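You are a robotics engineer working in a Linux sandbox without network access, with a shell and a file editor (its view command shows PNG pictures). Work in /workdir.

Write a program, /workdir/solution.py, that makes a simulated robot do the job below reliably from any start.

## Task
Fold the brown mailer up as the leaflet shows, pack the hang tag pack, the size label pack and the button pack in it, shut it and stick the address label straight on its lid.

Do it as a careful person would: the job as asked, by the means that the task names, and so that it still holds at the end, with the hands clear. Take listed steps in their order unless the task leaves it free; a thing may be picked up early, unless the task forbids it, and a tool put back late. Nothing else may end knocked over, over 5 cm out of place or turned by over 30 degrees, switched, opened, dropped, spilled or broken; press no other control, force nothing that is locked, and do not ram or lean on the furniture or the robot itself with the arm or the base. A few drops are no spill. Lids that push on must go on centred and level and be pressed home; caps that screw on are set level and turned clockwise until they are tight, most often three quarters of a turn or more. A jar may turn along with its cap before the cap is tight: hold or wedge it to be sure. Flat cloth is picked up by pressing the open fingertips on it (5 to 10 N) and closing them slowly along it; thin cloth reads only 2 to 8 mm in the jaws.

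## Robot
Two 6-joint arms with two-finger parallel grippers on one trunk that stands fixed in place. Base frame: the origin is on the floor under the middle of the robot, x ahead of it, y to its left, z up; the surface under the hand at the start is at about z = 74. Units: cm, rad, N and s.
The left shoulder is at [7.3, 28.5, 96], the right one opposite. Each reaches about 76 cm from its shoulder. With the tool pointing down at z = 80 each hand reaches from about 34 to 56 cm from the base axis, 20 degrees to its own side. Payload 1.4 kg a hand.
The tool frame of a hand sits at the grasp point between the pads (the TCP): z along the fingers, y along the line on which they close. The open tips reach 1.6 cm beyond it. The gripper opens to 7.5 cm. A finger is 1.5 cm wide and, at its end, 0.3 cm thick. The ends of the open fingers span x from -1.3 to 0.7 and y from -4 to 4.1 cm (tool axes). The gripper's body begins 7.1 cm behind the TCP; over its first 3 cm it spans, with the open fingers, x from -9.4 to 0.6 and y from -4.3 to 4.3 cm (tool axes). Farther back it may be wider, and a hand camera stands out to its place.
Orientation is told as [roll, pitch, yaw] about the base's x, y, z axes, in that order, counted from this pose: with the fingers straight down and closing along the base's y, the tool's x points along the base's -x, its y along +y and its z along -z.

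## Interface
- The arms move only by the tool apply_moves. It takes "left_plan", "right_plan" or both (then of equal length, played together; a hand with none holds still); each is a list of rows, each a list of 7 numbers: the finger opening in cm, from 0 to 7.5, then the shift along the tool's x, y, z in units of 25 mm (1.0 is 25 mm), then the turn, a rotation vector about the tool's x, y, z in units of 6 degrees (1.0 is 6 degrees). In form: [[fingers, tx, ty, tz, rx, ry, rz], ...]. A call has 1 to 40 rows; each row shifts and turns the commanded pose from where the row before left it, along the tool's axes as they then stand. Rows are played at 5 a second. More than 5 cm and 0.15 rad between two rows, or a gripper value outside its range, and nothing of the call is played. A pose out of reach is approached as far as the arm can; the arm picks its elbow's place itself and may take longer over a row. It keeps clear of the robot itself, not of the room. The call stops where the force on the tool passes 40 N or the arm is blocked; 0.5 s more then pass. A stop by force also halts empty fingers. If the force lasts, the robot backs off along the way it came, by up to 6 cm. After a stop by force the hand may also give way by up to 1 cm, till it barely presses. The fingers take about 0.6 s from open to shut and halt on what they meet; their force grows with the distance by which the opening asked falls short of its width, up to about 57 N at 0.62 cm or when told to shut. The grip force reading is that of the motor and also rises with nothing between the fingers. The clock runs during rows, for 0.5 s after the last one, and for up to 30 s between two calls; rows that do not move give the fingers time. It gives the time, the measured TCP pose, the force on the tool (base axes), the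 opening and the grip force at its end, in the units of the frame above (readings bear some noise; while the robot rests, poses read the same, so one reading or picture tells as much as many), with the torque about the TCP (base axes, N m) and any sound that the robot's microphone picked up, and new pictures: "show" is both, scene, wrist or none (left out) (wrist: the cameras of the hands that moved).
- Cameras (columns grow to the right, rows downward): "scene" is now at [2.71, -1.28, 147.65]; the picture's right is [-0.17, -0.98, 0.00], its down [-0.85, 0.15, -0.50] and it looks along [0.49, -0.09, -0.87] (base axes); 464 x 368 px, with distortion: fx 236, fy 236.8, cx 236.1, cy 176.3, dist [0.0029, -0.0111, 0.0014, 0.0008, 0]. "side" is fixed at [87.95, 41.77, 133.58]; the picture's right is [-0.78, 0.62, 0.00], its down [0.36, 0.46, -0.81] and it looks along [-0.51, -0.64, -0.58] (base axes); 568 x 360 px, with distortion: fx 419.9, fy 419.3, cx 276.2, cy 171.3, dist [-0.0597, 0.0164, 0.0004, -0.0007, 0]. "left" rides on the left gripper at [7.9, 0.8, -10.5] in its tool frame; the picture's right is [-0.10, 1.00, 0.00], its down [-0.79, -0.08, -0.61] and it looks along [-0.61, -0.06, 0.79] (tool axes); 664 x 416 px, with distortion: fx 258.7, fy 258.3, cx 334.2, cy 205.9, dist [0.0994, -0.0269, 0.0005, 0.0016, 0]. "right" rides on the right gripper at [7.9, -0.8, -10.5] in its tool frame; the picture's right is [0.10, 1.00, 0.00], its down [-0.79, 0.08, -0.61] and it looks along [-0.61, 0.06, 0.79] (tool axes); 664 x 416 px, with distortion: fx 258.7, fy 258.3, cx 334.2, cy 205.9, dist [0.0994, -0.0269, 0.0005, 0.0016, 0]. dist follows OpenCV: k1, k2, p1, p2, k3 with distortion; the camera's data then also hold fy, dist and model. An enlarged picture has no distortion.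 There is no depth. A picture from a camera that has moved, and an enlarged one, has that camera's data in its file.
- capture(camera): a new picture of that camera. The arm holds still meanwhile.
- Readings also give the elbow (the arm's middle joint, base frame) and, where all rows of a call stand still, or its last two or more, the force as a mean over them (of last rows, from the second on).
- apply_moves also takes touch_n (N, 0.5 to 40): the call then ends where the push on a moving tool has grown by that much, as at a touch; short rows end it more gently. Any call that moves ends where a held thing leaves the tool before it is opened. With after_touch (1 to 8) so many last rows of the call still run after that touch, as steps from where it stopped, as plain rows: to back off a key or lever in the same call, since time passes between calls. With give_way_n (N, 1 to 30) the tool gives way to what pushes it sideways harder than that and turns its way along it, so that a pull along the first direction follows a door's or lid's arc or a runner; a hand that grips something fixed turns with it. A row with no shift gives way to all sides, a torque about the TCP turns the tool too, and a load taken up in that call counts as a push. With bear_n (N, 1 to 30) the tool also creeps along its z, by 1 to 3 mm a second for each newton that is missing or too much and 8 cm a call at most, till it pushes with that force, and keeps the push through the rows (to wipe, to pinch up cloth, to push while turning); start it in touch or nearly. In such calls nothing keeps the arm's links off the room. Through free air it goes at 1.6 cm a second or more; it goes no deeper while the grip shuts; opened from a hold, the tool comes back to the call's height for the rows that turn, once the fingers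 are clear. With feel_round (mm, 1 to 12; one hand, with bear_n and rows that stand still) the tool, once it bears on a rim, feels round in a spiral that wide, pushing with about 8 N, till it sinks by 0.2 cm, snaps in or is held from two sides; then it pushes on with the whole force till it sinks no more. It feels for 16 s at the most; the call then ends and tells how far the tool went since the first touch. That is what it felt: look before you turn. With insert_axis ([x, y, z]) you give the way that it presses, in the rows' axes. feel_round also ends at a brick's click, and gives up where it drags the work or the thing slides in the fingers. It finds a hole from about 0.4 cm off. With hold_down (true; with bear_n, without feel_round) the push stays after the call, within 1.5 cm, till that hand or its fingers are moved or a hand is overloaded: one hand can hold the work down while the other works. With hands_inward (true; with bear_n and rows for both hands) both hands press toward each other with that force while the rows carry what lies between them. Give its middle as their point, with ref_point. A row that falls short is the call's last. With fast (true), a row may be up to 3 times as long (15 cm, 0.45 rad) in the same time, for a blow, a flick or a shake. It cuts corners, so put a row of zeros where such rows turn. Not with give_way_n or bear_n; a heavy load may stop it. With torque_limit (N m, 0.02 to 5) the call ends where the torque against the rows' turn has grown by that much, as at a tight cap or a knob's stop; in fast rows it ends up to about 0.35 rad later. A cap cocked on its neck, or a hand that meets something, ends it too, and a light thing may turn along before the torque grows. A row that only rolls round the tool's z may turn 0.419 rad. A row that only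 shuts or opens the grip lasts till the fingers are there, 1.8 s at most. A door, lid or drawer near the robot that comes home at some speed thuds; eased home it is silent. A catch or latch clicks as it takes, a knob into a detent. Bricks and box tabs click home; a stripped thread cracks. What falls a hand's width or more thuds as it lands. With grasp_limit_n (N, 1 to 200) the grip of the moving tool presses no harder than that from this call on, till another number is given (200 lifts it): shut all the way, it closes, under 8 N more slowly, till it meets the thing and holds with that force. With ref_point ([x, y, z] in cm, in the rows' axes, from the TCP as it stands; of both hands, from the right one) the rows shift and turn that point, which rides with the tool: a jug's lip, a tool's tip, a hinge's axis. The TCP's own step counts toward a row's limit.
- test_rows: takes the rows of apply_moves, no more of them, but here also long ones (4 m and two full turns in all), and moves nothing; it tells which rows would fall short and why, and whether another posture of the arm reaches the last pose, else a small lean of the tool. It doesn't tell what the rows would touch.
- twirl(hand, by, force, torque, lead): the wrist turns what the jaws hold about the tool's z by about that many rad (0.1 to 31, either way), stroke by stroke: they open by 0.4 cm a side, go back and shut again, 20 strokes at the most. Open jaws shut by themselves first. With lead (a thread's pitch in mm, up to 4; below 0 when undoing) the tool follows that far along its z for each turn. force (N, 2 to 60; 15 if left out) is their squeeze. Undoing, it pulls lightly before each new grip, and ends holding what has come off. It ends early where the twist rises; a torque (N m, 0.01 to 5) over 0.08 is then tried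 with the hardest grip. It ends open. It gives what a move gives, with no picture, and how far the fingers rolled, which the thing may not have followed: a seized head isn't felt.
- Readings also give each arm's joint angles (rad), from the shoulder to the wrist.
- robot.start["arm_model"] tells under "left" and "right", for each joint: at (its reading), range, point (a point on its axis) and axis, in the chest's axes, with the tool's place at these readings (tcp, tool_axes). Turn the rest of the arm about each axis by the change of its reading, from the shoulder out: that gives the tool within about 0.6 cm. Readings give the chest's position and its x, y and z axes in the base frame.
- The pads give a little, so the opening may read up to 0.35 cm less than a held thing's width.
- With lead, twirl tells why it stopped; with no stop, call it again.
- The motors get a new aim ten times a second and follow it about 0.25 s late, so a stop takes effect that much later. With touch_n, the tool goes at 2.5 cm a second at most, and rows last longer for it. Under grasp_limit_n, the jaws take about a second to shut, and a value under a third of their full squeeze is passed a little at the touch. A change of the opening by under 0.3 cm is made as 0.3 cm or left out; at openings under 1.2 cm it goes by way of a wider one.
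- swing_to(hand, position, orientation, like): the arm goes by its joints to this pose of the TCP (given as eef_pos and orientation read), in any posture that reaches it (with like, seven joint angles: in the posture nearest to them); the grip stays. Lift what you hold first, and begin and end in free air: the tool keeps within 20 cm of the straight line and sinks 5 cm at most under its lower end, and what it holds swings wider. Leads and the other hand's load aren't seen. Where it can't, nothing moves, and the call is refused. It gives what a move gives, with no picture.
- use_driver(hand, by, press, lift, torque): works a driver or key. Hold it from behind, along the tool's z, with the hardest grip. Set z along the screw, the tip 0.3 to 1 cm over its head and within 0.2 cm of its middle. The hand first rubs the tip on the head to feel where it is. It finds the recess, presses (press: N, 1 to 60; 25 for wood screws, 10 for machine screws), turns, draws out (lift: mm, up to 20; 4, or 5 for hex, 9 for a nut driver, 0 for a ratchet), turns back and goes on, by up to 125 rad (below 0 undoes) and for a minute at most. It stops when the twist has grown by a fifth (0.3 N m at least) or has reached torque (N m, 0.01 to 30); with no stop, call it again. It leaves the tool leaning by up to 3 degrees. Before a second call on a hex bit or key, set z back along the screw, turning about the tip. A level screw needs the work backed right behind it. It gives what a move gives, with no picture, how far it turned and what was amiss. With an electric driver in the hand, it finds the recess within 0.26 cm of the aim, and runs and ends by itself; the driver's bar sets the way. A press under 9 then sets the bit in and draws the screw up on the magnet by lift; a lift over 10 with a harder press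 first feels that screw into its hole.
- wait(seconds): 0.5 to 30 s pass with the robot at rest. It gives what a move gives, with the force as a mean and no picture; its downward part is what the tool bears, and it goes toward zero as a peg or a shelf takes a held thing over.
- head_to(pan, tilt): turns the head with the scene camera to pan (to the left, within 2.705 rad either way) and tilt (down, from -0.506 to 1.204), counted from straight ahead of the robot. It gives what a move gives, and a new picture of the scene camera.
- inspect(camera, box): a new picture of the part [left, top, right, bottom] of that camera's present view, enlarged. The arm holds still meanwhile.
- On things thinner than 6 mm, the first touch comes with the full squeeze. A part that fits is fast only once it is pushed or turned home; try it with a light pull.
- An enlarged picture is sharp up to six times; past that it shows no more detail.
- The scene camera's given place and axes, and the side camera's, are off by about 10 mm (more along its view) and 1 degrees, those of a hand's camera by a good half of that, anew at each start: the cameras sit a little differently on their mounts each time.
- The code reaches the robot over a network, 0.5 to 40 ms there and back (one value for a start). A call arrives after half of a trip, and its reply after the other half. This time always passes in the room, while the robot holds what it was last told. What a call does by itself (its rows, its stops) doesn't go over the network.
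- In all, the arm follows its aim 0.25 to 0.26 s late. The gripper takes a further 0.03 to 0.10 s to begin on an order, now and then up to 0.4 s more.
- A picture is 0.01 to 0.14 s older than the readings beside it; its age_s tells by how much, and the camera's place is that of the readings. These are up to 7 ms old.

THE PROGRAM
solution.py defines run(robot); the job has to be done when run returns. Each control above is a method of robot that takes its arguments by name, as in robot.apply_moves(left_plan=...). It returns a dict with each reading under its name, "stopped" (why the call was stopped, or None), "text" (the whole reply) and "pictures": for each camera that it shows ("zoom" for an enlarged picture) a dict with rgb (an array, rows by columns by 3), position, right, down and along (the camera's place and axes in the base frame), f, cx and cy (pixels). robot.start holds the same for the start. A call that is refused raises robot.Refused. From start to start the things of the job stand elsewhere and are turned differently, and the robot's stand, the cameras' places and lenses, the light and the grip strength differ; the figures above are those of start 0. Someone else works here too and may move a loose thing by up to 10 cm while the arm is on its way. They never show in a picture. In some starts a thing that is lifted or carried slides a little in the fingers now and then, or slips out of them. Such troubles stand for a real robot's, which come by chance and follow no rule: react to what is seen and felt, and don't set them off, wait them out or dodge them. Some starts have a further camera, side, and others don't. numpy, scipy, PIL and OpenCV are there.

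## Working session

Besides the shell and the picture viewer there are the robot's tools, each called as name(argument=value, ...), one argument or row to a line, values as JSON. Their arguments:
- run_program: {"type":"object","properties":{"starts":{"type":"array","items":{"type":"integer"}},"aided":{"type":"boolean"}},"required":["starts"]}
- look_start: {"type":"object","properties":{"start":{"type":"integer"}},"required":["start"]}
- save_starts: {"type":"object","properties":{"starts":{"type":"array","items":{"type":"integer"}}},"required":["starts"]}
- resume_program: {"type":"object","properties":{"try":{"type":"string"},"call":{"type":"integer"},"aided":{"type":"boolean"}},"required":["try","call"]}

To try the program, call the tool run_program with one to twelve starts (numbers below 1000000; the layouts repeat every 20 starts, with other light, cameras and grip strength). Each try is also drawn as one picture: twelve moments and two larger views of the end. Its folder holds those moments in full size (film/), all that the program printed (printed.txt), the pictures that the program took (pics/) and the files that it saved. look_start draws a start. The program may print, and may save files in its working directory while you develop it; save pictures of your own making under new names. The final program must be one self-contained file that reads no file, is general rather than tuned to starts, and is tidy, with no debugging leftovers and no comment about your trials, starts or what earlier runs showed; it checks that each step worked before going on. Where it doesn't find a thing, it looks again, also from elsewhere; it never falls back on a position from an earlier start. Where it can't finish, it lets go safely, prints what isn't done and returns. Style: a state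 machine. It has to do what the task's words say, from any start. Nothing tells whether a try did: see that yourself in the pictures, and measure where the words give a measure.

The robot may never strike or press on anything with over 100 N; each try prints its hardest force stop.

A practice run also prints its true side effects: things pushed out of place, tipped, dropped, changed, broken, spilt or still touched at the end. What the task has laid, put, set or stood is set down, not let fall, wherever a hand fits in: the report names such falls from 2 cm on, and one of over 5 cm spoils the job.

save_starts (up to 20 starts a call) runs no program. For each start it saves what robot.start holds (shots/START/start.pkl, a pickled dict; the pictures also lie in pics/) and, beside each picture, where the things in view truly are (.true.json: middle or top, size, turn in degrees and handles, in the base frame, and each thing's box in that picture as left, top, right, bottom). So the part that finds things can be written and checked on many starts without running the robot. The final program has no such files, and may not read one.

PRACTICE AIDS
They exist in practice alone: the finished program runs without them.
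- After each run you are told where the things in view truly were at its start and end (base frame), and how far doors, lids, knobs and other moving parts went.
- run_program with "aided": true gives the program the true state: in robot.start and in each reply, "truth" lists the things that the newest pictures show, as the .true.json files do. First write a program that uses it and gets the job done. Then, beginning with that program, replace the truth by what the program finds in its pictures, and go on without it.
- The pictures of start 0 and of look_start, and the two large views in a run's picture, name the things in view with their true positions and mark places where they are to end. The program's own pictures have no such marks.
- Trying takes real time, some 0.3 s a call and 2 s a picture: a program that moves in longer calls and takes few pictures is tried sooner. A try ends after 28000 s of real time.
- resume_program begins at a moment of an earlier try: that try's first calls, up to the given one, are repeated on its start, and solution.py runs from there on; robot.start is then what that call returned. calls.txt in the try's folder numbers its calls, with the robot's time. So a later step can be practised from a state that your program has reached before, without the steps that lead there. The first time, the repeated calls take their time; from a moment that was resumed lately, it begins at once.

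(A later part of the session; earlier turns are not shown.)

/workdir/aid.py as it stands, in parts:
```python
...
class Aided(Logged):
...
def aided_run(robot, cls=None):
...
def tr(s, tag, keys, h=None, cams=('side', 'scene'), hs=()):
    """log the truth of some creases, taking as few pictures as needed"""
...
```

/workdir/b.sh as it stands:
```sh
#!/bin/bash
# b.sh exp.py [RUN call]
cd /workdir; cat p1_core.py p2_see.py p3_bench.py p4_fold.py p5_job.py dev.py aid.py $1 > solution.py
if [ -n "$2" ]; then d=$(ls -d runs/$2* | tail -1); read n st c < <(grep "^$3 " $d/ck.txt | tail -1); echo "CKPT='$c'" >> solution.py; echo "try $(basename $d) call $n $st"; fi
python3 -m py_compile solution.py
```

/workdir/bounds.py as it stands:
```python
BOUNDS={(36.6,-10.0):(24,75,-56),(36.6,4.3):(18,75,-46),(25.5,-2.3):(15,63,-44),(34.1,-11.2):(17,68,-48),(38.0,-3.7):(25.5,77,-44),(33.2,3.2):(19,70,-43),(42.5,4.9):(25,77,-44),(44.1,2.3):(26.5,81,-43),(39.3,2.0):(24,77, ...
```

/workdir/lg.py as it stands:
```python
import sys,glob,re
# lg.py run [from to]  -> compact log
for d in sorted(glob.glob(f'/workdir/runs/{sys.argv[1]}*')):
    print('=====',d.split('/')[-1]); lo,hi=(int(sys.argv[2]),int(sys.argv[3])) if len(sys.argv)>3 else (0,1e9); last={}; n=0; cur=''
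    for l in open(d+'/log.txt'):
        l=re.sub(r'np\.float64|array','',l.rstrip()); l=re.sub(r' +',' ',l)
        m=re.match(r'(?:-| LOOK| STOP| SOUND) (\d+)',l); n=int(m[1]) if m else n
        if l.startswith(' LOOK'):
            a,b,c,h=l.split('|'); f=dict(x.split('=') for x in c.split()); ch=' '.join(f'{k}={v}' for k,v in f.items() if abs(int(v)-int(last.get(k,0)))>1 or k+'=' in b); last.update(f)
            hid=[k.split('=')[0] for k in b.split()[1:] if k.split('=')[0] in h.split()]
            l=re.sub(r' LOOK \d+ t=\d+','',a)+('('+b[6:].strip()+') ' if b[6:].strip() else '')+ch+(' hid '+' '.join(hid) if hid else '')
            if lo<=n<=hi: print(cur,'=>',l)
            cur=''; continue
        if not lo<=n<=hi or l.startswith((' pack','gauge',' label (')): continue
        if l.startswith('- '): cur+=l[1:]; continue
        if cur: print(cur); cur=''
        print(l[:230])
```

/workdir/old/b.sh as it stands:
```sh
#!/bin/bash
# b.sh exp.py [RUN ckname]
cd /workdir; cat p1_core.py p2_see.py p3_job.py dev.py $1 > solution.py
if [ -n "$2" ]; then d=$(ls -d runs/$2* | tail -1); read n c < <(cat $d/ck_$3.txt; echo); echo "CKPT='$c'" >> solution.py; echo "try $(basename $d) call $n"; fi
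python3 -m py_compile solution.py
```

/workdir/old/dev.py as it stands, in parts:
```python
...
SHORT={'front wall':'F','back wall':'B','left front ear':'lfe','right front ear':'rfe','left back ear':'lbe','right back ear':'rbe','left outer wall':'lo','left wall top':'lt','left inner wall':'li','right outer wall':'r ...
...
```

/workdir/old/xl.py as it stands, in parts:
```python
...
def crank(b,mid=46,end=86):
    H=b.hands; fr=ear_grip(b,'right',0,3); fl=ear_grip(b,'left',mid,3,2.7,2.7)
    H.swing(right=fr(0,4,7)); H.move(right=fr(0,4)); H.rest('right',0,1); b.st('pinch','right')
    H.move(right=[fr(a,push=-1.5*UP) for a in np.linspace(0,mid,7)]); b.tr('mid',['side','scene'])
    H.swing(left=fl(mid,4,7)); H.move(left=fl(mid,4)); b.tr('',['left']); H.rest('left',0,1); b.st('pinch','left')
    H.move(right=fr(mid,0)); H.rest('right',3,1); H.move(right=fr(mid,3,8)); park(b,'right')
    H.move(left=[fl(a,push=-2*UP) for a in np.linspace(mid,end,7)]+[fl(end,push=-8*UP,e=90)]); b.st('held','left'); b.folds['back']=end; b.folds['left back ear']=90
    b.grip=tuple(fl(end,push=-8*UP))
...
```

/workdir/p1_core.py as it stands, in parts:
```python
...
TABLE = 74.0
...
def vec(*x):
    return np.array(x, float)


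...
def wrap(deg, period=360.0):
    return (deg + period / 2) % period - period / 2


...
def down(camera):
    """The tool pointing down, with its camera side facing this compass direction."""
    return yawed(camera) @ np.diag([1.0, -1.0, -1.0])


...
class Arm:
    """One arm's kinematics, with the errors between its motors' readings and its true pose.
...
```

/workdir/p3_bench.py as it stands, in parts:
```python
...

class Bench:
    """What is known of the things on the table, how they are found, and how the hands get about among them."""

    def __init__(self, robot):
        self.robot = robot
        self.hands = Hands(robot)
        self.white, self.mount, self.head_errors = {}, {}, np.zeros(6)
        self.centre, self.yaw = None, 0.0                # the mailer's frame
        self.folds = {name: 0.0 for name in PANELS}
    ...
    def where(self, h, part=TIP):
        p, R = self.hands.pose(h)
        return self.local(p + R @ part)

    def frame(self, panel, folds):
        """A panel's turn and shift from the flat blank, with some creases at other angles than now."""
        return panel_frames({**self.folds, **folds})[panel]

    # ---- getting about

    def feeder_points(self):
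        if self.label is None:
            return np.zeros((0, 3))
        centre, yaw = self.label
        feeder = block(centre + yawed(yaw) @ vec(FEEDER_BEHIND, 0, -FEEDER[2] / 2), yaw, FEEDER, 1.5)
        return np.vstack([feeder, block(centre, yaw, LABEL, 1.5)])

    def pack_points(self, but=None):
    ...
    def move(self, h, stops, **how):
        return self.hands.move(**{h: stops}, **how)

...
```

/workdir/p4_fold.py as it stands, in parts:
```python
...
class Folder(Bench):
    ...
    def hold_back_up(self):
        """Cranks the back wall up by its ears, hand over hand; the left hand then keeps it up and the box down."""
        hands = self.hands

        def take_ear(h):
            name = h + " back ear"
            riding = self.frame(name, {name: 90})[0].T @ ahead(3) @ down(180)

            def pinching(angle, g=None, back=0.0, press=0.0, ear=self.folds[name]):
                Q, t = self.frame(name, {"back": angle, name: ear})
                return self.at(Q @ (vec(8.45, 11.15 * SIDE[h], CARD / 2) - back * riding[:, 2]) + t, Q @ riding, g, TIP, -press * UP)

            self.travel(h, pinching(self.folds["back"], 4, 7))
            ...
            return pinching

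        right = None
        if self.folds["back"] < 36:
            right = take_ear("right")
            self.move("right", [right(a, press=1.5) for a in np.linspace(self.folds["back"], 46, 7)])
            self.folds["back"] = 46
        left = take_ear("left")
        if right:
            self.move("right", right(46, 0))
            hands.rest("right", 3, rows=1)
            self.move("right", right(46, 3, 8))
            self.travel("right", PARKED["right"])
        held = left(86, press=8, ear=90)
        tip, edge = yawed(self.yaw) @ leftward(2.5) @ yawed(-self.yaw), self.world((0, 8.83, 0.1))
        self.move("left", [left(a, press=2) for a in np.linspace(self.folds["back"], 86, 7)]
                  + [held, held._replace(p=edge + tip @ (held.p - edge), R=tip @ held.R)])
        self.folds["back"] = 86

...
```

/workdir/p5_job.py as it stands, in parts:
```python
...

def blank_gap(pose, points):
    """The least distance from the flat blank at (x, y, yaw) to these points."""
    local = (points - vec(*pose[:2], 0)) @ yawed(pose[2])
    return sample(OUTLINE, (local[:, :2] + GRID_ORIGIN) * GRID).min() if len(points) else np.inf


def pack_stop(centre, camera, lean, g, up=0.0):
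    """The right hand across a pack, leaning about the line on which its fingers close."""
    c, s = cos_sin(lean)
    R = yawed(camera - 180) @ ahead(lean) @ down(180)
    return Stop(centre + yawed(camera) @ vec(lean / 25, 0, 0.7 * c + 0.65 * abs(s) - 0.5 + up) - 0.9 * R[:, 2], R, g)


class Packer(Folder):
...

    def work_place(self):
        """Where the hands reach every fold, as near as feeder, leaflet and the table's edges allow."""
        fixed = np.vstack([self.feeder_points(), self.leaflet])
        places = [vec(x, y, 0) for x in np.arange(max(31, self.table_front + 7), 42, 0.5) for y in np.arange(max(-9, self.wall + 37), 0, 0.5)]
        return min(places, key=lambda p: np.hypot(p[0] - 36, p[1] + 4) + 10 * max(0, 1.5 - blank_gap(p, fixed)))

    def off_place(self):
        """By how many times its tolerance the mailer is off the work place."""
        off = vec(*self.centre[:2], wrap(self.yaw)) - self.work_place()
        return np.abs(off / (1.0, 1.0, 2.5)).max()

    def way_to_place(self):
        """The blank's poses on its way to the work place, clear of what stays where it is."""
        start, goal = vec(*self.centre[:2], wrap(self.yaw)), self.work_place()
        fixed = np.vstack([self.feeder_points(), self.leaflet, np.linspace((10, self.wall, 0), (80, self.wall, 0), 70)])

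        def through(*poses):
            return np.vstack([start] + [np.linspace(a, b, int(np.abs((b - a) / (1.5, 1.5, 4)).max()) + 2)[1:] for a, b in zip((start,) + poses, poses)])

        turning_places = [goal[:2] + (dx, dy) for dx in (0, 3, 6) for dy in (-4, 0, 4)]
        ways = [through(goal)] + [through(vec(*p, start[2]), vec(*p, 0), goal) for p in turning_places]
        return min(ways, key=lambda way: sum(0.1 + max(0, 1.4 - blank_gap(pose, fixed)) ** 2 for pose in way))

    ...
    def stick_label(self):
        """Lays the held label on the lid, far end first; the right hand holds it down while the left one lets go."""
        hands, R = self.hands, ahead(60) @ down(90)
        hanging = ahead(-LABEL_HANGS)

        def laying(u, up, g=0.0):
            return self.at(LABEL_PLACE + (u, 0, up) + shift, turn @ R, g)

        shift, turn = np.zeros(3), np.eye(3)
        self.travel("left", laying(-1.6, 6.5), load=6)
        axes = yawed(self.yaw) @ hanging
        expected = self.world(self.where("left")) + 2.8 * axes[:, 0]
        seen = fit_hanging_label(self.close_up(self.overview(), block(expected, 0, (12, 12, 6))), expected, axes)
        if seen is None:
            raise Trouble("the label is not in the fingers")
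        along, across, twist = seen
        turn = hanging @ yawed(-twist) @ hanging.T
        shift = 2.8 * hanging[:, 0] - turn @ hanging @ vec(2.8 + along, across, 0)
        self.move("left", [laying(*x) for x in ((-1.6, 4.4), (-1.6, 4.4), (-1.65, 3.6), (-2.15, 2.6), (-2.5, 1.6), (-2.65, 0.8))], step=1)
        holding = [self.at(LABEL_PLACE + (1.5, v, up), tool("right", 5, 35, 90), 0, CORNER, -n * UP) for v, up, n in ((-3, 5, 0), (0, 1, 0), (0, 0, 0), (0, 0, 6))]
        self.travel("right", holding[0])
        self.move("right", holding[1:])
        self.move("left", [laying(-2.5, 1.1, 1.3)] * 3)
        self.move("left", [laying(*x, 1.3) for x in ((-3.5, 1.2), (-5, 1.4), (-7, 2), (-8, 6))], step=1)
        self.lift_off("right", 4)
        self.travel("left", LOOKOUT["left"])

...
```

```bash
cd /workdir; python3 - <<'E'
def sub(f,a,b):
    s=open(f).read(); assert s.count(a)==1,(f,a,s.count(a)); open(f,'w').write(s.replace(a,b))
s=open('p5_job.py').read()
a=s.index('def blank_gap('); b=s.index('def pack_stop')
gap=s[a:b]; s=s[:a]+s[b:]
a=s.index('    def work_place'); b=s.index('    def way_to_place')
s=s[:a]+s[b:]
open('p5_job.py','w').write(s)
sub('p3_bench.py','class Bench:',gap+'class Bench:')
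sub('p3_bench.py','''    # ---- getting about
''','''    def work_place(self):
        """Where the hands reach every fold (x, y, yaw), as near as feeder, leaflet and the table's edges allow."""
        if self.folds["back"] > 30:
            return vec(40.5, max(-4.5, self.wall + 37.5), 0)
        fixed = np.vstack([self.feeder_points(), self.leaflet])
        places = [vec(x, y, 0) for x in np.arange(max(31, self.table_front + 7), 42, 0.5) for y in np.arange(max(-9, self.wall + 37), 0, 0.5)]
        return min(places, key=lambda p: np.hypot(p[0] - 36, p[1] + 4) + 10 * max(0, 1.5 - blank_gap(p, fixed)))

    def off_place(self):
        """By how many times its tolerance the mailer is off the work place."""
        off = vec(*self.centre[:2], wrap(self.yaw)) - self.work_place()
        return np.abs(off / (1.0, 1.0, 2.5)).max()

    # ---- getting about
''')
sub('p4_fold.py','''        if right:
            self.move("right", right(46, 0))
''','''        if right:
            self.centre, self.yaw = vec(*self.work_place()[:2] - (1, 0), TABLE), 0.0
            hands.move(step=1, turn=3, left=[left(46, press=1)] * 2, right=[right(46, press=1)] * 2)
            self.move("right", right(46, 0))
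''')
sub('p4_fold.py','''the left hand then keeps it up and the box down."""''','''the left hand then keeps it up and the box down.

        While both hands have an ear they take the mailer farther out, where the side walls can be pressed.
        """''')
E
python3 dry.py 9 2 10 14 0 5 | cut -c1-900
```

```text
== 9 DONE [39.5 -4.5 74. ] calls 366 rows 1979 cpu 5
     moved_to_place/<genexpr> PLAT right 1.2; moved_to_place/<genexpr> shift size True [ 28. -34.]; moved_to_place/<genexpr> shift butt True [ 54. -23.]; pack/take_pack PLAT right 1.3; stick_label PLAT left 0.1
== 2 DONE [39.5 -4.5 74. ] calls 340 rows 1894 cpu 6
     moved_to_place/slide_blank PLAT right 1.8; crease_inner_wall/stroke PLAT left 1.5; raise_front/stroke PLAT right 1.3; pack/take_pack tight right 0.2 (start 5.8 end 1.9); pack/take_pack PLAT right 1.9; pack PLAT right 1.9; take_label PLAT left 1.5; stick_label PLAT left 0.1
== 10 DONE [39.5 -4.5 74. ] calls 366 rows 1970 cpu 5
     moved_to_place/<genexpr> shift hang True [ 53. -23.]; moved_to_place/<genexpr> shift butt True [ 35. -34.]; stick_label PLAT left 0.1
== 14 DONE [39.5 -4.5 74. ] calls 352 rows 1929 cpu 7
     fold_back_ear/stroke miss right 0.2; do_packs shift size True [ 54. -24.]; stick_label PLAT left 0.1
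== 0 DONE [39.5 -4.5 74. ] calls 340 rows 1862 cpu 5
     raise_front/stroke PLAT right 1.6; stick_label PLAT left 0.1
== 5 DONE [39.5 -4.5 74. ] calls 378 rows 2014 cpu 6
     moved_to_place/<genexpr> PLAT right 1.7; moved_to_place/<genexpr> shift hang True [ 28. -34.]; moved_to_place/<genexpr> shift size True [ 53. -34.]; moved_to_place/<genexpr> shift butt True [ 53. -23.]; pack/take_pack PLAT right 1.8; stick_label PLAT left 0.1
```

```bash
cd /workdir; python3 - <<'E'
def sub(f,a,b):
    s=open(f).read(); assert s.count(a)==1,(f,a,s.count(a)); open(f,'w').write(s.replace(a,b))
sub('p5_job.py','((-3.5, 1.2), (-5, 1.4), (-7, 2), (-8, 6))','((-3.5, 1.2), (-5, 1.4), (-5.8, 2), (-5.8, 6))')
sub('lg.py',"| STOP| SOUND)","| STOP| SOUND| SHORT)")
E
cat > x.py <<'E'
class X(Aided):
    def stroke(s, h, flap, *a):
        s.EASE = 10 if flap in ('left inner', 'right back ear') else 100
        return Aided.stroke(s, h, flap, *a)
    def seat_tabs(s, h):
        Aided.seat_tabs(s, h); s.tr('seated %d' % s.hands.clicks, [h + ' outer', h + ' top', h + ' inner'], h)
    def insist(s, what, times): Aided.insist(s, what, min(times, 3 if 'recov' in what else 2 if 'locking' in what or 'shutting' in what else times))
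def run(robot): aided_run(robot, X)
E
./b.sh x.py; python3 dry.py 9 | cut -c1-400
```

```text
== 9 DONE [39.5 -4.5 74. ] calls 366 rows 1976 cpu 5
     moved_to_place/<genexpr> PLAT right 1.2; moved_to_place/<genexpr> shift size True [ 28. -34.]; moved_to_place/<genexpr> shift butt True [ 54. -23.]; pack/take_pack PLAT right 1.3; stick_label PLAT left 0.1
```

run_program(
  starts=[0,2,5,9,12,14],
  aided=true,
)

```text
start 0: the program ran to its end; ended at 619 s after 613 calls; force stops 0; side effects: none; picture: runs/097_start0/film.png
truly, at the start (base frame, cm): brown mailer middle [36.6, -10.0, 74.1], turned -100.0 degrees; hang tag pack middle [48.3, -44.8, 74.8], turned -17.0 degrees; brown mailer inside top [37.0, -10.1, 74.3], turned -100.0 degrees; size label pack middle [51.9, -33.3, 74.8], turned 96.0 degrees; button pack middle [41.6, -34.4, 74.8], turned -129.0 degrees; address label middle [55.2, 16.0, 81.5], turned -66.0 degrees; brown mailer left front ear middle [30.0, 2.4, 74.1], turned to -0.0 degrees (shut 90.0, open 0.0); brown mailer front wall middle [28.0, -8.4, 74.1], turned to 0.0 degrees (shut 90.0, open 0.0); brown mailer left outer wall middle [38.8, 1.8, 74.1], turned to -0.0 degrees (shut 90.0, open 0.0); brown mailer left wall top middle [39.4, 5.2, 74.1], turned to 0.0 degrees (shut 90.0, open 0.0); brown mailer right inner wall middle [33.2, -28.6, 74.1], turned to 0.0 degrees (shut 90.0, open 0.0); brown mailer right wall top middle [33.8, -25.2, 74.1], turned to 0.0 degrees (shut 90.0, open 0.0); brown mailer left inner wall middle [40.0, 8.6, 74.1], turned to 0.0 degrees (shut 90.0, open 0.0); brown mailer right outer wall middle [34.4, -21.8, 74.1], turned to -0.0 degrees (shut 90.0, open 0.0); brown mailer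 right front ear middle [26.1, -19.3, 74.1], turned to -0.0 degrees (shut 90.0, open 0.0); brown mailer left back ear middle [47.1, -0.7, 74.1], turned to 0.0 degrees (shut 90.0, open 0.0)
truly, at the end (base frame, cm): brown mailer middle [35.8, -5.5, 74.2], turned -90.0 degrees; hang tag pack middle [48.3, -44.8, 74.8], turned -17.0 degrees; brown mailer inside top [36.2, -5.5, 74.3], turned -90.0 degrees; size label pack middle [51.9, -33.3, 74.8], turned 96.0 degrees; button pack middle [41.6, -34.4, 74.8], turned -129.0 degrees; address label middle [55.2, 16.0, 81.5], turned -66.0 degrees; brown mailer right inner wall middle [35.7, -23.9, 75.9], turned to 34.4 degrees (shut 90.0, open 0.0); brown mailer left inner wall middle [35.9, 12.9, 75.9], turned to 33.2 degrees (shut 90.0, open 0.0); brown mailer right front ear middle [27.0, -16.4, 74.2], turned to 0.3 degrees (shut 90.0, open 0.0); brown mailer right wall top middle [35.7, -21.0, 74.2], turned to -0.2 degrees (shut 90.0, open 0.0); brown mailer right outer wall middle [35.7, -17.5, 74.2], turned to 0.0 degrees (shut 90.0, open 0.0); brown mailer left wall top middle [35.9, 10.0, 74.2], turned to 0.6 degrees (shut 90.0, open 0.0); brown mailer left front ear middle [27.2, 5.6, 74.2], turned to 0.0 degrees (shut 90.0, open 0.0); brown mailer left outer wall middle [35.9, 6.5, 74.2], turned to -0.0 degrees (shut 90.0, open 0.0); brown mailer right back ear middle [44.4, -14.3, 76.6], turned to 84.6 degrees (shut 90.0, open 0.0); brown mailer left back ear middle [44.5, 3.2, 76.6], turned to 83.3 degrees (shut 90.0, open 0.0)
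truly, parts that move: brown mailer left front ear turns from 90 (shut) to 0 (open) degrees: -0 at the start, -0 to 0.1 on the way, 0 at the end; brown mailer front wall turns from 90 (shut) to 0 (open) degrees: 0 at the start, -3.4 to 3.5 on the way, 0.1 at the end; brown mailer left outer wall turns from 90 (shut) to 0 (open) degrees: -0 at the start, -0.1 to 0.1 on the way, -0 at the end; brown mailer left wall top turns from 90 (shut) to 0 (open) degrees: 0 at the start, -0.8 to 0.7 on the way, 0.6 at the end; brown mailer right inner wall turns from 90 (shut) to 0 (open) degrees: 0 at the start, 0 to 74.1 on the way, 34.4 at the end; brown mailer right wall top turns from 90 (shut) to 0 (open) degrees: 0 at the start, -0.7 to 3.6 on the way, -0.2 at the end; brown mailer left inner wall turns from 90 (shut) to 0 (open) degrees: 0 at the start, 0 to 51.4 on the way, 33.2 at the end; brown mailer right outer wall turns from 90 (shut) to 0 (open) degrees: -0 at the start, -0.1 to 0.5 on the way, 0 at the end

start 2: the program ran to its end; ended at 665 s after 679 calls; force stops 1, the hardest at 40 N; side effects: none; picture: runs/097_start2/film.png
truly, at the start (base frame, cm): brown mailer middle [25.5, -2.3, 74.1], turned -96.0 degrees; hang tag pack middle [39.0, -32.9, 74.8], turned 47.0 degrees; brown mailer inside top [25.9, -2.3, 74.3], turned -96.0 degrees; size label pack middle [52.4, -30.7, 74.8], turned -74.0 degrees; button pack middle [24.0, -33.9, 74.8], turned -62.0 degrees; address label middle [46.4, 27.2, 81.5], turned -109.0 degrees; brown mailer left outer wall middle [26.8, 9.6, 74.1], turned to -0.0 degrees (shut 90.0, open 0.0); brown mailer back wall middle [34.3, -3.2, 74.1], turned to -0.0 degrees (shut 90.0, open 0.0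); brown mailer left back ear middle [35.3, 7.7, 74.1], turned to 0.0 degrees (shut 90.0, open 0.0); brown mailer left wall top middle [27.2, 13.1, 74.1], turned to 0.0 degrees (shut 90.0, open 0.0); brown mailer front wall middle [16.8, -1.4, 74.1], turned to 0.0 degrees (shut 90.0, open 0.0); brown mailer left front ear middle [18.1, 9.5, 74.1], turned to -0.0 degrees (shut 90.0, open 0.0); brown mailer left inner wall middle [27.5, 16.5, 74.1], turned to 0.0 degrees (shut 90.0, open 0.0); brown mailer lid middle [42.9, -4.1, 74.1], turned to -0.0 degrees (shut 90.0, open 0.0); brown mailer left lid wing middle [44.0, 5.9, 74.1], turned to 0.0 degrees (shut 90.0, open 0.0); brown mailer right outer wall middle [24.3, -14.2, 74.1], turned to -0.0 degrees (shut 90.0, open 0.0)
truly, at the end (base frame, cm): brown mailer middle [33.2, -6.1, 74.2], turned -89.0 degrees; hang tag pack middle [34.0, -36.1, 74.8], turned 0.0 degrees; brown mailer inside top [33.6, -6.1, 74.3], turned -89.0 degrees; size label pack middle [52.4, -30.7, 74.8], turned -74.0 degrees; button pack middle [24.0, -33.9, 74.8], turned -62.0 degrees; address label middle [46.4, 27.2, 81.5], turned -109.0 degrees; brown mailer right inner wall middle [33.5, -24.3, 76.2], turned to 39.5 degrees (shut 90.0, open 0.0); brown mailer left inner wall middle [32.9, 12.3, 75.8], turned to 30.3 degrees (shut 90.0, open 0.0); brown mailer left wall top middle [32.9, 9.3, 74.2], turned to 0.8 degrees (shut 90.0, open 0.0); brown mailer right wall top middle [33.4, -21.6, 74.2], turned to 0.6 degrees (shut 90.0, open 0.0); brown mailer left outer wall middle [33.0, 5.9, 74.1], turned to -0.0 degrees (shut 90.0, open 0.0); brown mailer right outer wall middle [33.4, -18.1, 74.2], turned to 0.3 degrees (shut 90.0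, open 0.0); brown mailer right front ear middle [24.7, -17.3, 74.2], turned to 0.3 degrees (shut 90.0, open 0.0); brown mailer left front ear middle [24.3, 4.7, 74.2], turned to 0.2 degrees (shut 90.0, open 0.0); brown mailer left back ear middle [41.7, 2.8, 76.6], turned to 83.6 degrees (shut 90.0, open 0.0); brown mailer right back ear middle [42.0, -14.7, 76.6], turned to 85.2 degrees (shut 90.0, open 0.0)
truly, parts that move: brown mailer left outer wall turns from 90 (shut) to 0 (open) degrees: -0 at the start, -0.1 to 0.1 on the way, -0 at the end; brown mailer back wall turns from 90 (shut) to 0 (open) degrees: -0 at the start, -0 to 0.1 on the way, 0 at the end; brown mailer left back ear turns from 90 (shut) to 0 (open) degrees: 0 at the start, 0 to 162.5 on the way, 83.6 at the end; brown mailer left wall top turns from 90 (shut) to 0 (open) degrees: 0 at the start, -1.2 to 0.8 on the way, 0.8 at the end; brown mailer front wall turns from 90 (shut) to 0 (open) degrees: 0 at the start, 0 to 0.3 on the way, 0.2 at the end; brown mailer left front ear turns from 90 (shut) to 0 (open) degrees: -0 at the start, -0 to 0.2 on the way, 0.2 at the end; brown mailer left inner wall turns from 90 (shut) to 0 (open) degrees: 0 at the start, 0 to 48.4 on the way, 30.3 at the end; brown mailer lid turns from 90 (shut) to 0 (open) degrees: -0 at the start, -0 to 0.1 on the way, -0 at the end

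start 5: the program ran to its end; ended at 469 s after 501 calls; force stops 0; side effects: none; picture: runs/097_start5/film.png
truly, at the start (base frame, cm): brown mailer middle [33.2, 3.2, 74.1], turned -105.0 degrees; hang tag pack middle [57.9, -18.5, 74.8], turned -118.0 degrees; brown mailer inside top [33.6, 3.1, 74.3], turned -105.0 degrees; size label pack middle [41.3, -28.3, 74.8], turned 16.0 degrees; button pack middle [28.8, -24.4, 74.8], turned 23.0 degrees; address label middle [46.8, 27.4, 81.5], turned -67.0 degrees; brown mailer left outer wall middle [36.4, 14.8, 74.1], turned to -0.0 degrees (shut 90.0, open 0.0); brown mailer right inner wall middle [28.2, -15.1, 74.1], turned to 0.0 degrees (shut 90.0, open 0.0); brown mailer left front ear middle [27.7, 16.1, 74.1], turned to -0.0 degrees (shut 90.0, open 0.0); brown mailer front wall middle [24.7, 5.5, 74.1], turned to 0.0 degrees (shut 90.0, open 0.0); brown mailer right wall top middle [29.1, -11.8, 74.1], turned to 0.0 degrees (shut 90.0, open 0.0); brown mailer right back ear middle [38.7, -9.7, 74.1], turned to 0.0 degrees (shut 90.0, open 0.0); brown mailer left wall top middle [37.3, 18.1, 74.1], turned to 0.0 degrees (shut 90.0, open 0.0); brown mailer right outer wall middle [30.1, -8.4, 74.1], turned to -0.0 degrees (shut 90.0, open 0.0); brown mailer left back ear middle [44.5, 11.5, 74.1], turned to 0.0 degrees (shut 90.0, open 0.0); brown mailer back wall middle [41.7, 0.9, 74.1], turned to -0.0 degrees (shut 90.0, open 0.0)
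truly, at the end (base frame, cm): brown mailer middle [37.4, -3.2, 74.2], turned -88.0 degrees; hang tag pack middle [29.6, -33.6, 74.8], turned 0.0 degrees; brown mailer inside top [37.8, -3.2, 74.3], turned -88.0 degrees; size label pack middle [42.0, -38.0, 74.8], turned 15.0 degrees; button pack middle [54.8, -33.1, 74.8], turned 1.0 degrees; address label middle [46.8, 27.4, 81.5], turned -67.0 degrees; brown mailer right inner wall middle [38.0, -21.1, 76.5], turned to 45.7 degrees (shut 90.0, open 0.0); brown mailer left inner wall middle [36.7, 15.1, 76.0], turned to 35.0 degrees (shut 90.0, open 0.0); brown mailer left wall top middle [36.8, 12.2, 74.2], turned to 0.2 degrees (shut 90.0, open 0.0); brown mailer right wall top middle [38.0, -18.7, 74.2], turned to 1.0 degrees (shut 90.0, open 0.0); brown mailer right front ear middle [29.1, -14.5, 74.2], turned to 0.2 degrees (shut 90.0, open 0.0); brown mailer left front ear middle [28.3, 7.4, 74.2], turned to 0.0 degrees (shut 90.0, open 0.0); brown mailer left outer wall middle [36.9, 8.8, 74.2], turned to 0.1 degrees (shut 90.0, open 0.0); brown mailer right outer wall middle [37.8, -15.2, 74.2], turned to 0.2 degrees (shut 90.0, open 0.0); brown mailer right back ear middle [46.4, -12.4, 76.5], turned to 67.0 degrees (shut 90.0, open 0.0); brown mailer left back ear middle [45.6, 8.1, 74.2], turned to 0.3 degrees (shut 90.0, open 0.0)
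truly, parts that move: brown mailer left outer wall turns from 90 (shut) to 0 (open) degrees: -0 at the start, -0.1 to 0.1 on the way, 0.1 at the end; brown mailer right inner wall turns from 90 (shut) to 0 (open) degrees: 0 at the start, 0 to 96.1 on the way, 45.7 at the end; brown mailer left front ear turns from 90 (shut) to 0 (open) degrees: -0 at the start, -0 to 0.1 on the way, 0 at the end; brown mailer front wall turns from 90 (shut) to 0 (open) degrees: 0 at the start, 0 to 0.1 on the way, 0 at the end; brown mailer right wall top turns from 90 (shut) to 0 (open) degrees: 0 at the start, -0.6 to 4 on the way, 1 at the end; brown mailer right back ear turns from 90 (shut) to 0 (open) degrees: 0 at the start, 0 to 131.2 on the way, 67 at the end; brown mailer left wall top turns from 90 (shut) to 0 (open) degrees: 0 at the start, -1.3 to 0.8 on the way, 0.2 at the end; brown mailer right outer wall turns from 90 (shut) to 0 (open) degrees: -0 at the start, -0.1 to 0.2 on the way, 0.2 at the end

start 9: the program ran to its end; ended at 1362 s after 1446 calls; force stops 1, the hardest at 40 N; side effects: none; picture: runs/097_start9/film.png
truly, at the start (base frame, cm): brown mailer middle [39.2, 0.7, 74.1], turned -84.0 degrees; hang tag pack middle [48.7, -31.8, 74.8], turned 155.0 degrees; brown mailer inside top [39.6, 0.7, 74.3], turned -84.0 degrees; size label pack middle [55.3, -17.5, 74.8], turned -117.0 degrees; button pack middle [30.2, -20.9, 74.8], turned -93.0 degrees; address label middle [50.1, 25.4, 81.5], turned -56.0 degrees; brown mailer left front ear middle [29.4, 10.7, 74.1], turned to -0.0 degrees (shut 90.0, open 0.0); brown mailer left outer wall middle [37.9, 12.6, 74.1], turned to -0.0 degrees (shut 90.0, open 0.0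); brown mailer left wall top middle [37.5, 16.1, 74.1], turned to 0.0 degrees (shut 90.0, open 0.0); brown mailer right inner wall middle [41.2, -18.1, 74.1], turned to 0.0 degrees (shut 90.0, open 0.0); brown mailer front wall middle [30.4, -0.2, 74.1], turned to 0.0 degrees (shut 90.0, open 0.0); brown mailer left inner wall middle [37.1, 19.5, 74.1], turned to 0.0 degrees (shut 90.0, open 0.0); brown mailer right front ear middle [31.7, -11.2, 74.1], turned to -0.0 degrees (shut 90.0, open 0.0); brown mailer right wall top middle [40.8, -14.7, 74.1], turned to 0.0 degrees (shut 90.0, open 0.0); brown mailer right outer wall middle [40.4, -11.2, 74.1], turned to -0.0 degrees (shut 90.0, open 0.0); brown mailer left back ear middle [46.6, 12.5, 74.1], turned to 0.0 degrees (shut 90.0, open 0.0)
truly, at the end (base frame, cm): brown mailer middle [41.1, -6.2, 74.1], turned -88.0 degrees; address label middle [41.2, -8.3, 80.4], turned -87.0 degrees; brown mailer right wall top middle [41.4, -14.7, 80.5], turned to 79.4 degrees (shut 90.0, open 0.0); brown mailer left wall top middle [40.7, 2.3, 80.5], turned to 81.1 degrees (shut 90.0, open 0.0); brown mailer right front ear middle [38.3, -14.9, 77.2], turned to 89.5 degrees (shut 90.0, open 0.0); brown mailer left front ear middle [37.5, 2.1, 77.2], turned to 89.5 degrees (shut 90.0, open 0.0); brown mailer right outer wall middle [41.5, -15.1, 77.3], turned to 89.7 degrees (shut 90.0, open 0.0); brown mailer right lid wing middle [41.5, -13.8, 77.9], turned to 92.6 degrees (shut 90.0, open 0.0); brown mailer right inner wall middle [41.4, -14.4, 77.5], turned to 99.8 degrees (shut 90.0, open 0.0); brown mailer left outer wall middle [40.7, 2.6, 77.3], turned to 89.6 degrees (shut 90.0, open 0.0); brown mailer left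 inner wall middle [40.7, 1.9, 77.5], turned to 98.2 degrees (shut 90.0, open 0.0); brown mailer left lid wing middle [40.9, 1.3, 77.9], turned to 93.0 degrees (shut 90.0, open 0.0); brown mailer front wall middle [35.4, -6.5, 77.3], turned to 89.3 degrees (shut 90.0, open 0.0); brown mailer tuck flap middle [35.7, -6.5, 77.2], turned to 88.1 degrees (shut 90.0, open 0.0); brown mailer lid middle [41.1, -6.2, 80.2], turned to 91.4 degrees (shut 90.0, open 0.0); brown mailer back wall middle [46.7, -6.0, 77.3], turned to 91.0 degrees (shut 90.0, open 0.0)
truly, parts that move: brown mailer left front ear turns from 90 (shut) to 0 (open) degrees: -0 at the start, -24.7 to 90.1 on the way, 89.5 at the end; brown mailer left outer wall turns from 90 (shut) to 0 (open) degrees: -0 at the start, -0.1 to 90.4 on the way, 89.6 at the end; brown mailer left wall top turns from 90 (shut) to 0 (open) degrees: 0 at the start, -0.2 to 81.5 on the way, 81.1 at the end; brown mailer right inner wall turns from 90 (shut) to 0 (open) degrees: 0 at the start, 0 to 125.6 on the way, 99.8 at the end; brown mailer front wall turns from 90 (shut) to 0 (open) degrees: 0 at the start, 0 to 145.6 on the way, 89.3 at the end; brown mailer left inner wall turns from 90 (shut) to 0 (open) degrees: 0 at the start, 0 to 129.2 on the way, 98.2 at the end; brown mailer right front ear turns from 90 (shut) to 0 (open) degrees: -0 at the start, -24.7 to 101.8 on the way, 89.5 at the end; brown mailer right wall top turns from 90 (shut) to 0 (open) degrees: 0 at the start, -0.8 to 84.2 on the way, 79.4 at the end

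start 12: the program ran to its end; ended at 741 s after 729 calls; force stops 0; side effects: none; picture: runs/097_start12/film.png
truly, at the start (base frame, cm): brown mailer middle [43.3, 2.2, 74.1], turned -95.0 degrees; hang tag pack middle [50.1, -26.4, 74.8], turned -69.0 degrees; brown mailer inside top [43.7, 2.2, 74.3], turned -95.0 degrees; size label pack middle [59.8, -18.9, 74.8], turned 42.0 degrees; button pack middle [30.1, -30.5, 74.8], turned -67.0 degrees; address label middle [50.5, 25.9, 81.5], turned -54.0 degrees; yellow t-shirt middle [36.0, 52.3, 76.6], its own corners (two of the hem, then the upper outer ends) [[41.6, 56.8, 76.0], [41.3, 53.6, 74.5], [35.7, 55.1, 74.5], [41.4, 41.9, 74.5]], the middle of its top edge [32.6, 50.7, 74.8], 23% lying open; brown mailer right inner wall middle [41.8, -16.7, 74.1], turned to 0.0 degrees (shut 90.0, open 0.0); brown mailer right wall top middle [42.0, -13.2, 74.1], turned to 0.0 degrees (shut 90.0, open 0.0); brown mailer right front ear middle [33.8, -8.1, 74.1], turned to -0.0 degrees (shut 90.0, open 0.0); brown mailer right outer wall middle [42.3, -9.8, 74.1], turned to -0.0 degrees (shut 90.0, open 0.0); shirt tray middle [47.0, 51.5, 76.0], turned -90.0 degrees; brown mailer right back ear middle [51.0, -9.5, 74.1], turned to 0.0 degrees (shut 90.0, open 0.0); brown mailer front wall middle [34.5, 2.9, 74.1], turned to 0.0 degrees (shut 90.0, open 0.0); label feeder middle [54.0, 28.5, 77.7], turned -54.0 degrees; brown mailer left inner wall middle [44.8, 21.1, 74.1], turned to 0.0 degrees (shut 90.0, open 0.0)
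truly, at the end (base frame, cm): brown mailer middle [37.3, -4.1, 74.2], turned -89.0 degrees; hang tag pack middle [52.7, -23.4, 74.8], turned 0.0 degrees; brown mailer inside top [37.7, -4.1, 74.3], turned -89.0 degrees; size label pack middle [53.8, -36.1, 74.8], turned 1.0 degrees; button pack middle [28.0, -34.2, 74.8], turned 180.0 degrees; address label middle [50.5, 25.9, 81.5], turned -54.0 degrees; brown mailer left inner wall middle [36.9, 13.3, 76.8], turned to 56.9 degrees (shut 90.0, open 0.0); brown mailer right inner wall middle [37.6, -22.5, 75.9], turned to 33.9 degrees (shut 90.0, open 0.0); brown mailer left wall top middle [37.0, 11.4, 74.2], turned to 0.7 degrees (shut 90.0, open 0.0); brown mailer left front ear middle [28.4, 6.7, 74.2], turned to 0.2 degrees (shut 90.0, open 0.0); brown mailer right front ear middle [28.8, -15.3, 74.2], turned to 0.6 degrees (shut 90.0, open 0.0); brown mailer right wall top middle [37.6, -19.6, 74.2], turned to 0.5 degrees (shut 90.0, open 0.0); brown mailer left outer wall middle [37.0, 7.9, 74.1], turned to -0.0 degrees (shut 90.0, open 0.0); brown mailer right outer wall middle [37.5, -16.1, 74.2], turned to 0.1 degrees (shut 90.0, open 0.0); brown mailer left back ear middle [45.8, 4.7, 76.6], turned to 85.3 degrees (shut 90.0, open 0.0); brown mailer right back ear middle [46.1, -12.8, 76.6], turned to 82.7 degrees (shut 90.0, open 0.0)
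truly, parts that move: brown mailer right inner wall turns from 90 (shut) to 0 (open) degrees: 0 at the start, 0 to 74.9 on the way, 33.9 at the end; brown mailer right wall top turns from 90 (shut) to 0 (open) degrees: 0 at the start, -0.5 to 0.9 on the way, 0.5 at the end; brown mailer right front ear turns from 90 (shut) to 0 (open) degrees: -0 at the start, -0 to 0.7 on the way, 0.6 at the end; brown mailer right outer wall turns from 90 (shut) to 0 (open) degrees: -0 at the start, -0.1 to 0.5 on the way, 0.1 at the end; brown mailer right back ear turns from 90 (shut) to 0 (open) degrees: 0 at the start, 0 to 164.6 on the way, 82.7 at the end; brown mailer front wall turns from 90 (shut) to 0 (open) degrees: 0 at the start, -0.4 to 2.4 on the way, 0.2 at the end; brown mailer left inner wall turns from 90 (shut) to 0 (open) degrees: 0 at the start, 0 to 116.6 on the way, 56.9 at the end; brown mailer left front ear turns from 90 (shut) to 0 (open) degrees: -0 at the start, -0 to 0.2 on the way, 0.2 at the end

start 14: the program ran to its end; ended at 886 s after 954 calls; force stops 3, the hardest at 40 N; side effects: none; picture: runs/097_start14/film.png
truly, at the start (base frame, cm): brown mailer middle [41.5, -3.3, 74.1], turned -79.0 degrees; hang tag pack middle [57.6, -28.7, 74.8], turned -165.0 degrees; brown mailer inside top [41.9, -3.2, 74.3], turned -79.0 degrees; size label pack middle [74.4, -24.7, 74.8], turned 171.0 degrees; button pack middle [37.8, -33.5, 74.8], turned 111.0 degrees; address label middle [54.2, 25.5, 81.5], turned -53.0 degrees; brown mailer left front ear middle [30.9, 5.8, 74.1], turned to -0.0 degrees (shut 90.0, open 0.0); brown mailer right front ear middle [35.2, -15.8, 74.1], turned to -0.0 degrees (shut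 90.0, open 0.0); brown mailer right wall top middle [44.6, -18.5, 74.1], turned to 0.0 degrees (shut 90.0, open 0.0); brown mailer right outer wall middle [43.9, -15.1, 74.1], turned to -0.0 degrees (shut 90.0, open 0.0); brown mailer right inner wall middle [45.3, -21.9, 74.1], turned to 0.0 degrees (shut 90.0, open 0.0); brown mailer left outer wall middle [39.2, 8.4, 74.1], turned to -0.0 degrees (shut 90.0, open 0.0); brown mailer front wall middle [33.0, -5.0, 74.1], turned to 0.0 degrees (shut 90.0, open 0.0); brown mailer left wall top middle [38.5, 11.9, 74.1], turned to 0.0 degrees (shut 90.0, open 0.0); brown mailer left inner wall middle [37.8, 15.2, 74.1], turned to 0.0 degrees (shut 90.0, open 0.0); brown mailer right back ear middle [52.2, -12.4, 74.1], turned to 0.0 degrees (shut 90.0, open 0.0)
truly, at the end (base frame, cm): brown mailer middle [40.8, -4.1, 74.1], turned -90.0 degrees; hang tag pack middle [57.6, -28.7, 74.8], turned -165.0 degrees; brown mailer inside top [41.2, -4.1, 74.3], turned -90.0 degrees; size label pack middle [74.4, -24.7, 74.8], turned 171.0 degrees; button pack middle [37.8, -33.5, 74.8], turned 111.0 degrees; address label middle [54.2, 25.5, 81.5], turned -53.0 degrees; brown mailer left inner wall middle [40.8, 10.9, 81.6], turned to 32.7 degrees (shut 90.0, open 0.0); brown mailer right inner wall middle [40.8, -14.1, 81.4], turned to 74.0 degrees (shut 90.0, open 0.0); brown mailer right wall top middle [40.8, -16.8, 79.6], turned to 22.2 degrees (shut 90.0, open 0.0); brown mailer left wall top middle [40.8, 9.8, 78.4], turned to 1.2 degrees (shut 90.0, open 0.0); brown mailer left front ear middle [37.0, 4.6, 77.6], turned to 83.7 degrees (shut 90.0, open 0.0); brown mailer right front ear middle [36.9, -12.9, 77.6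], turned to 84.0 degrees (shut 90.0, open 0.0); brown mailer right outer wall middle [40.8, -14.8, 76.7], turned to 53.9 degrees (shut 90.0, open 0.0); brown mailer left outer wall middle [40.8, 7.1, 76.2], turned to 39.9 degrees (shut 90.0, open 0.0); brown mailer right back ear middle [47.0, -12.9, 78.0], turned to 84.3 degrees (shut 90.0, open 0.0); brown mailer left back ear middle [47.1, 4.5, 78.0], turned to 85.3 degrees (shut 90.0, open 0.0)
truly, parts that move: brown mailer left front ear turns from 90 (shut) to 0 (open) degrees: -0 at the start, -5.1 to 89.5 on the way, 83.7 at the end; brown mailer right front ear turns from 90 (shut) to 0 (open) degrees: -0 at the start, -5.1 to 112.9 on the way, 84 at the end; brown mailer right wall top turns from 90 (shut) to 0 (open) degrees: 0 at the start, -0.5 to 66.3 on the way, 22.2 at the end; brown mailer right outer wall turns from 90 (shut) to 0 (open) degrees: -0 at the start, -0.1 to 94.9 on the way, 53.9 at the end; brown mailer right inner wall turns from 90 (shut) to 0 (open) degrees: 0 at the start, 0 to 124.5 on the way, 74 at the end; brown mailer left outer wall turns from 90 (shut) to 0 (open) degrees: -0 at the start, -0.1 to 90 on the way, 39.9 at the end; brown mailer front wall turns from 90 (shut) to 0 (open) degrees: 0 at the start, 0 to 133.2 on the way, 77.8 at the end; brown mailer left wall top turns from 90 (shut) to 0 (open) degrees: 0 at the start, -1.1 to 2.7 on the way, 1.2 at the end
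```

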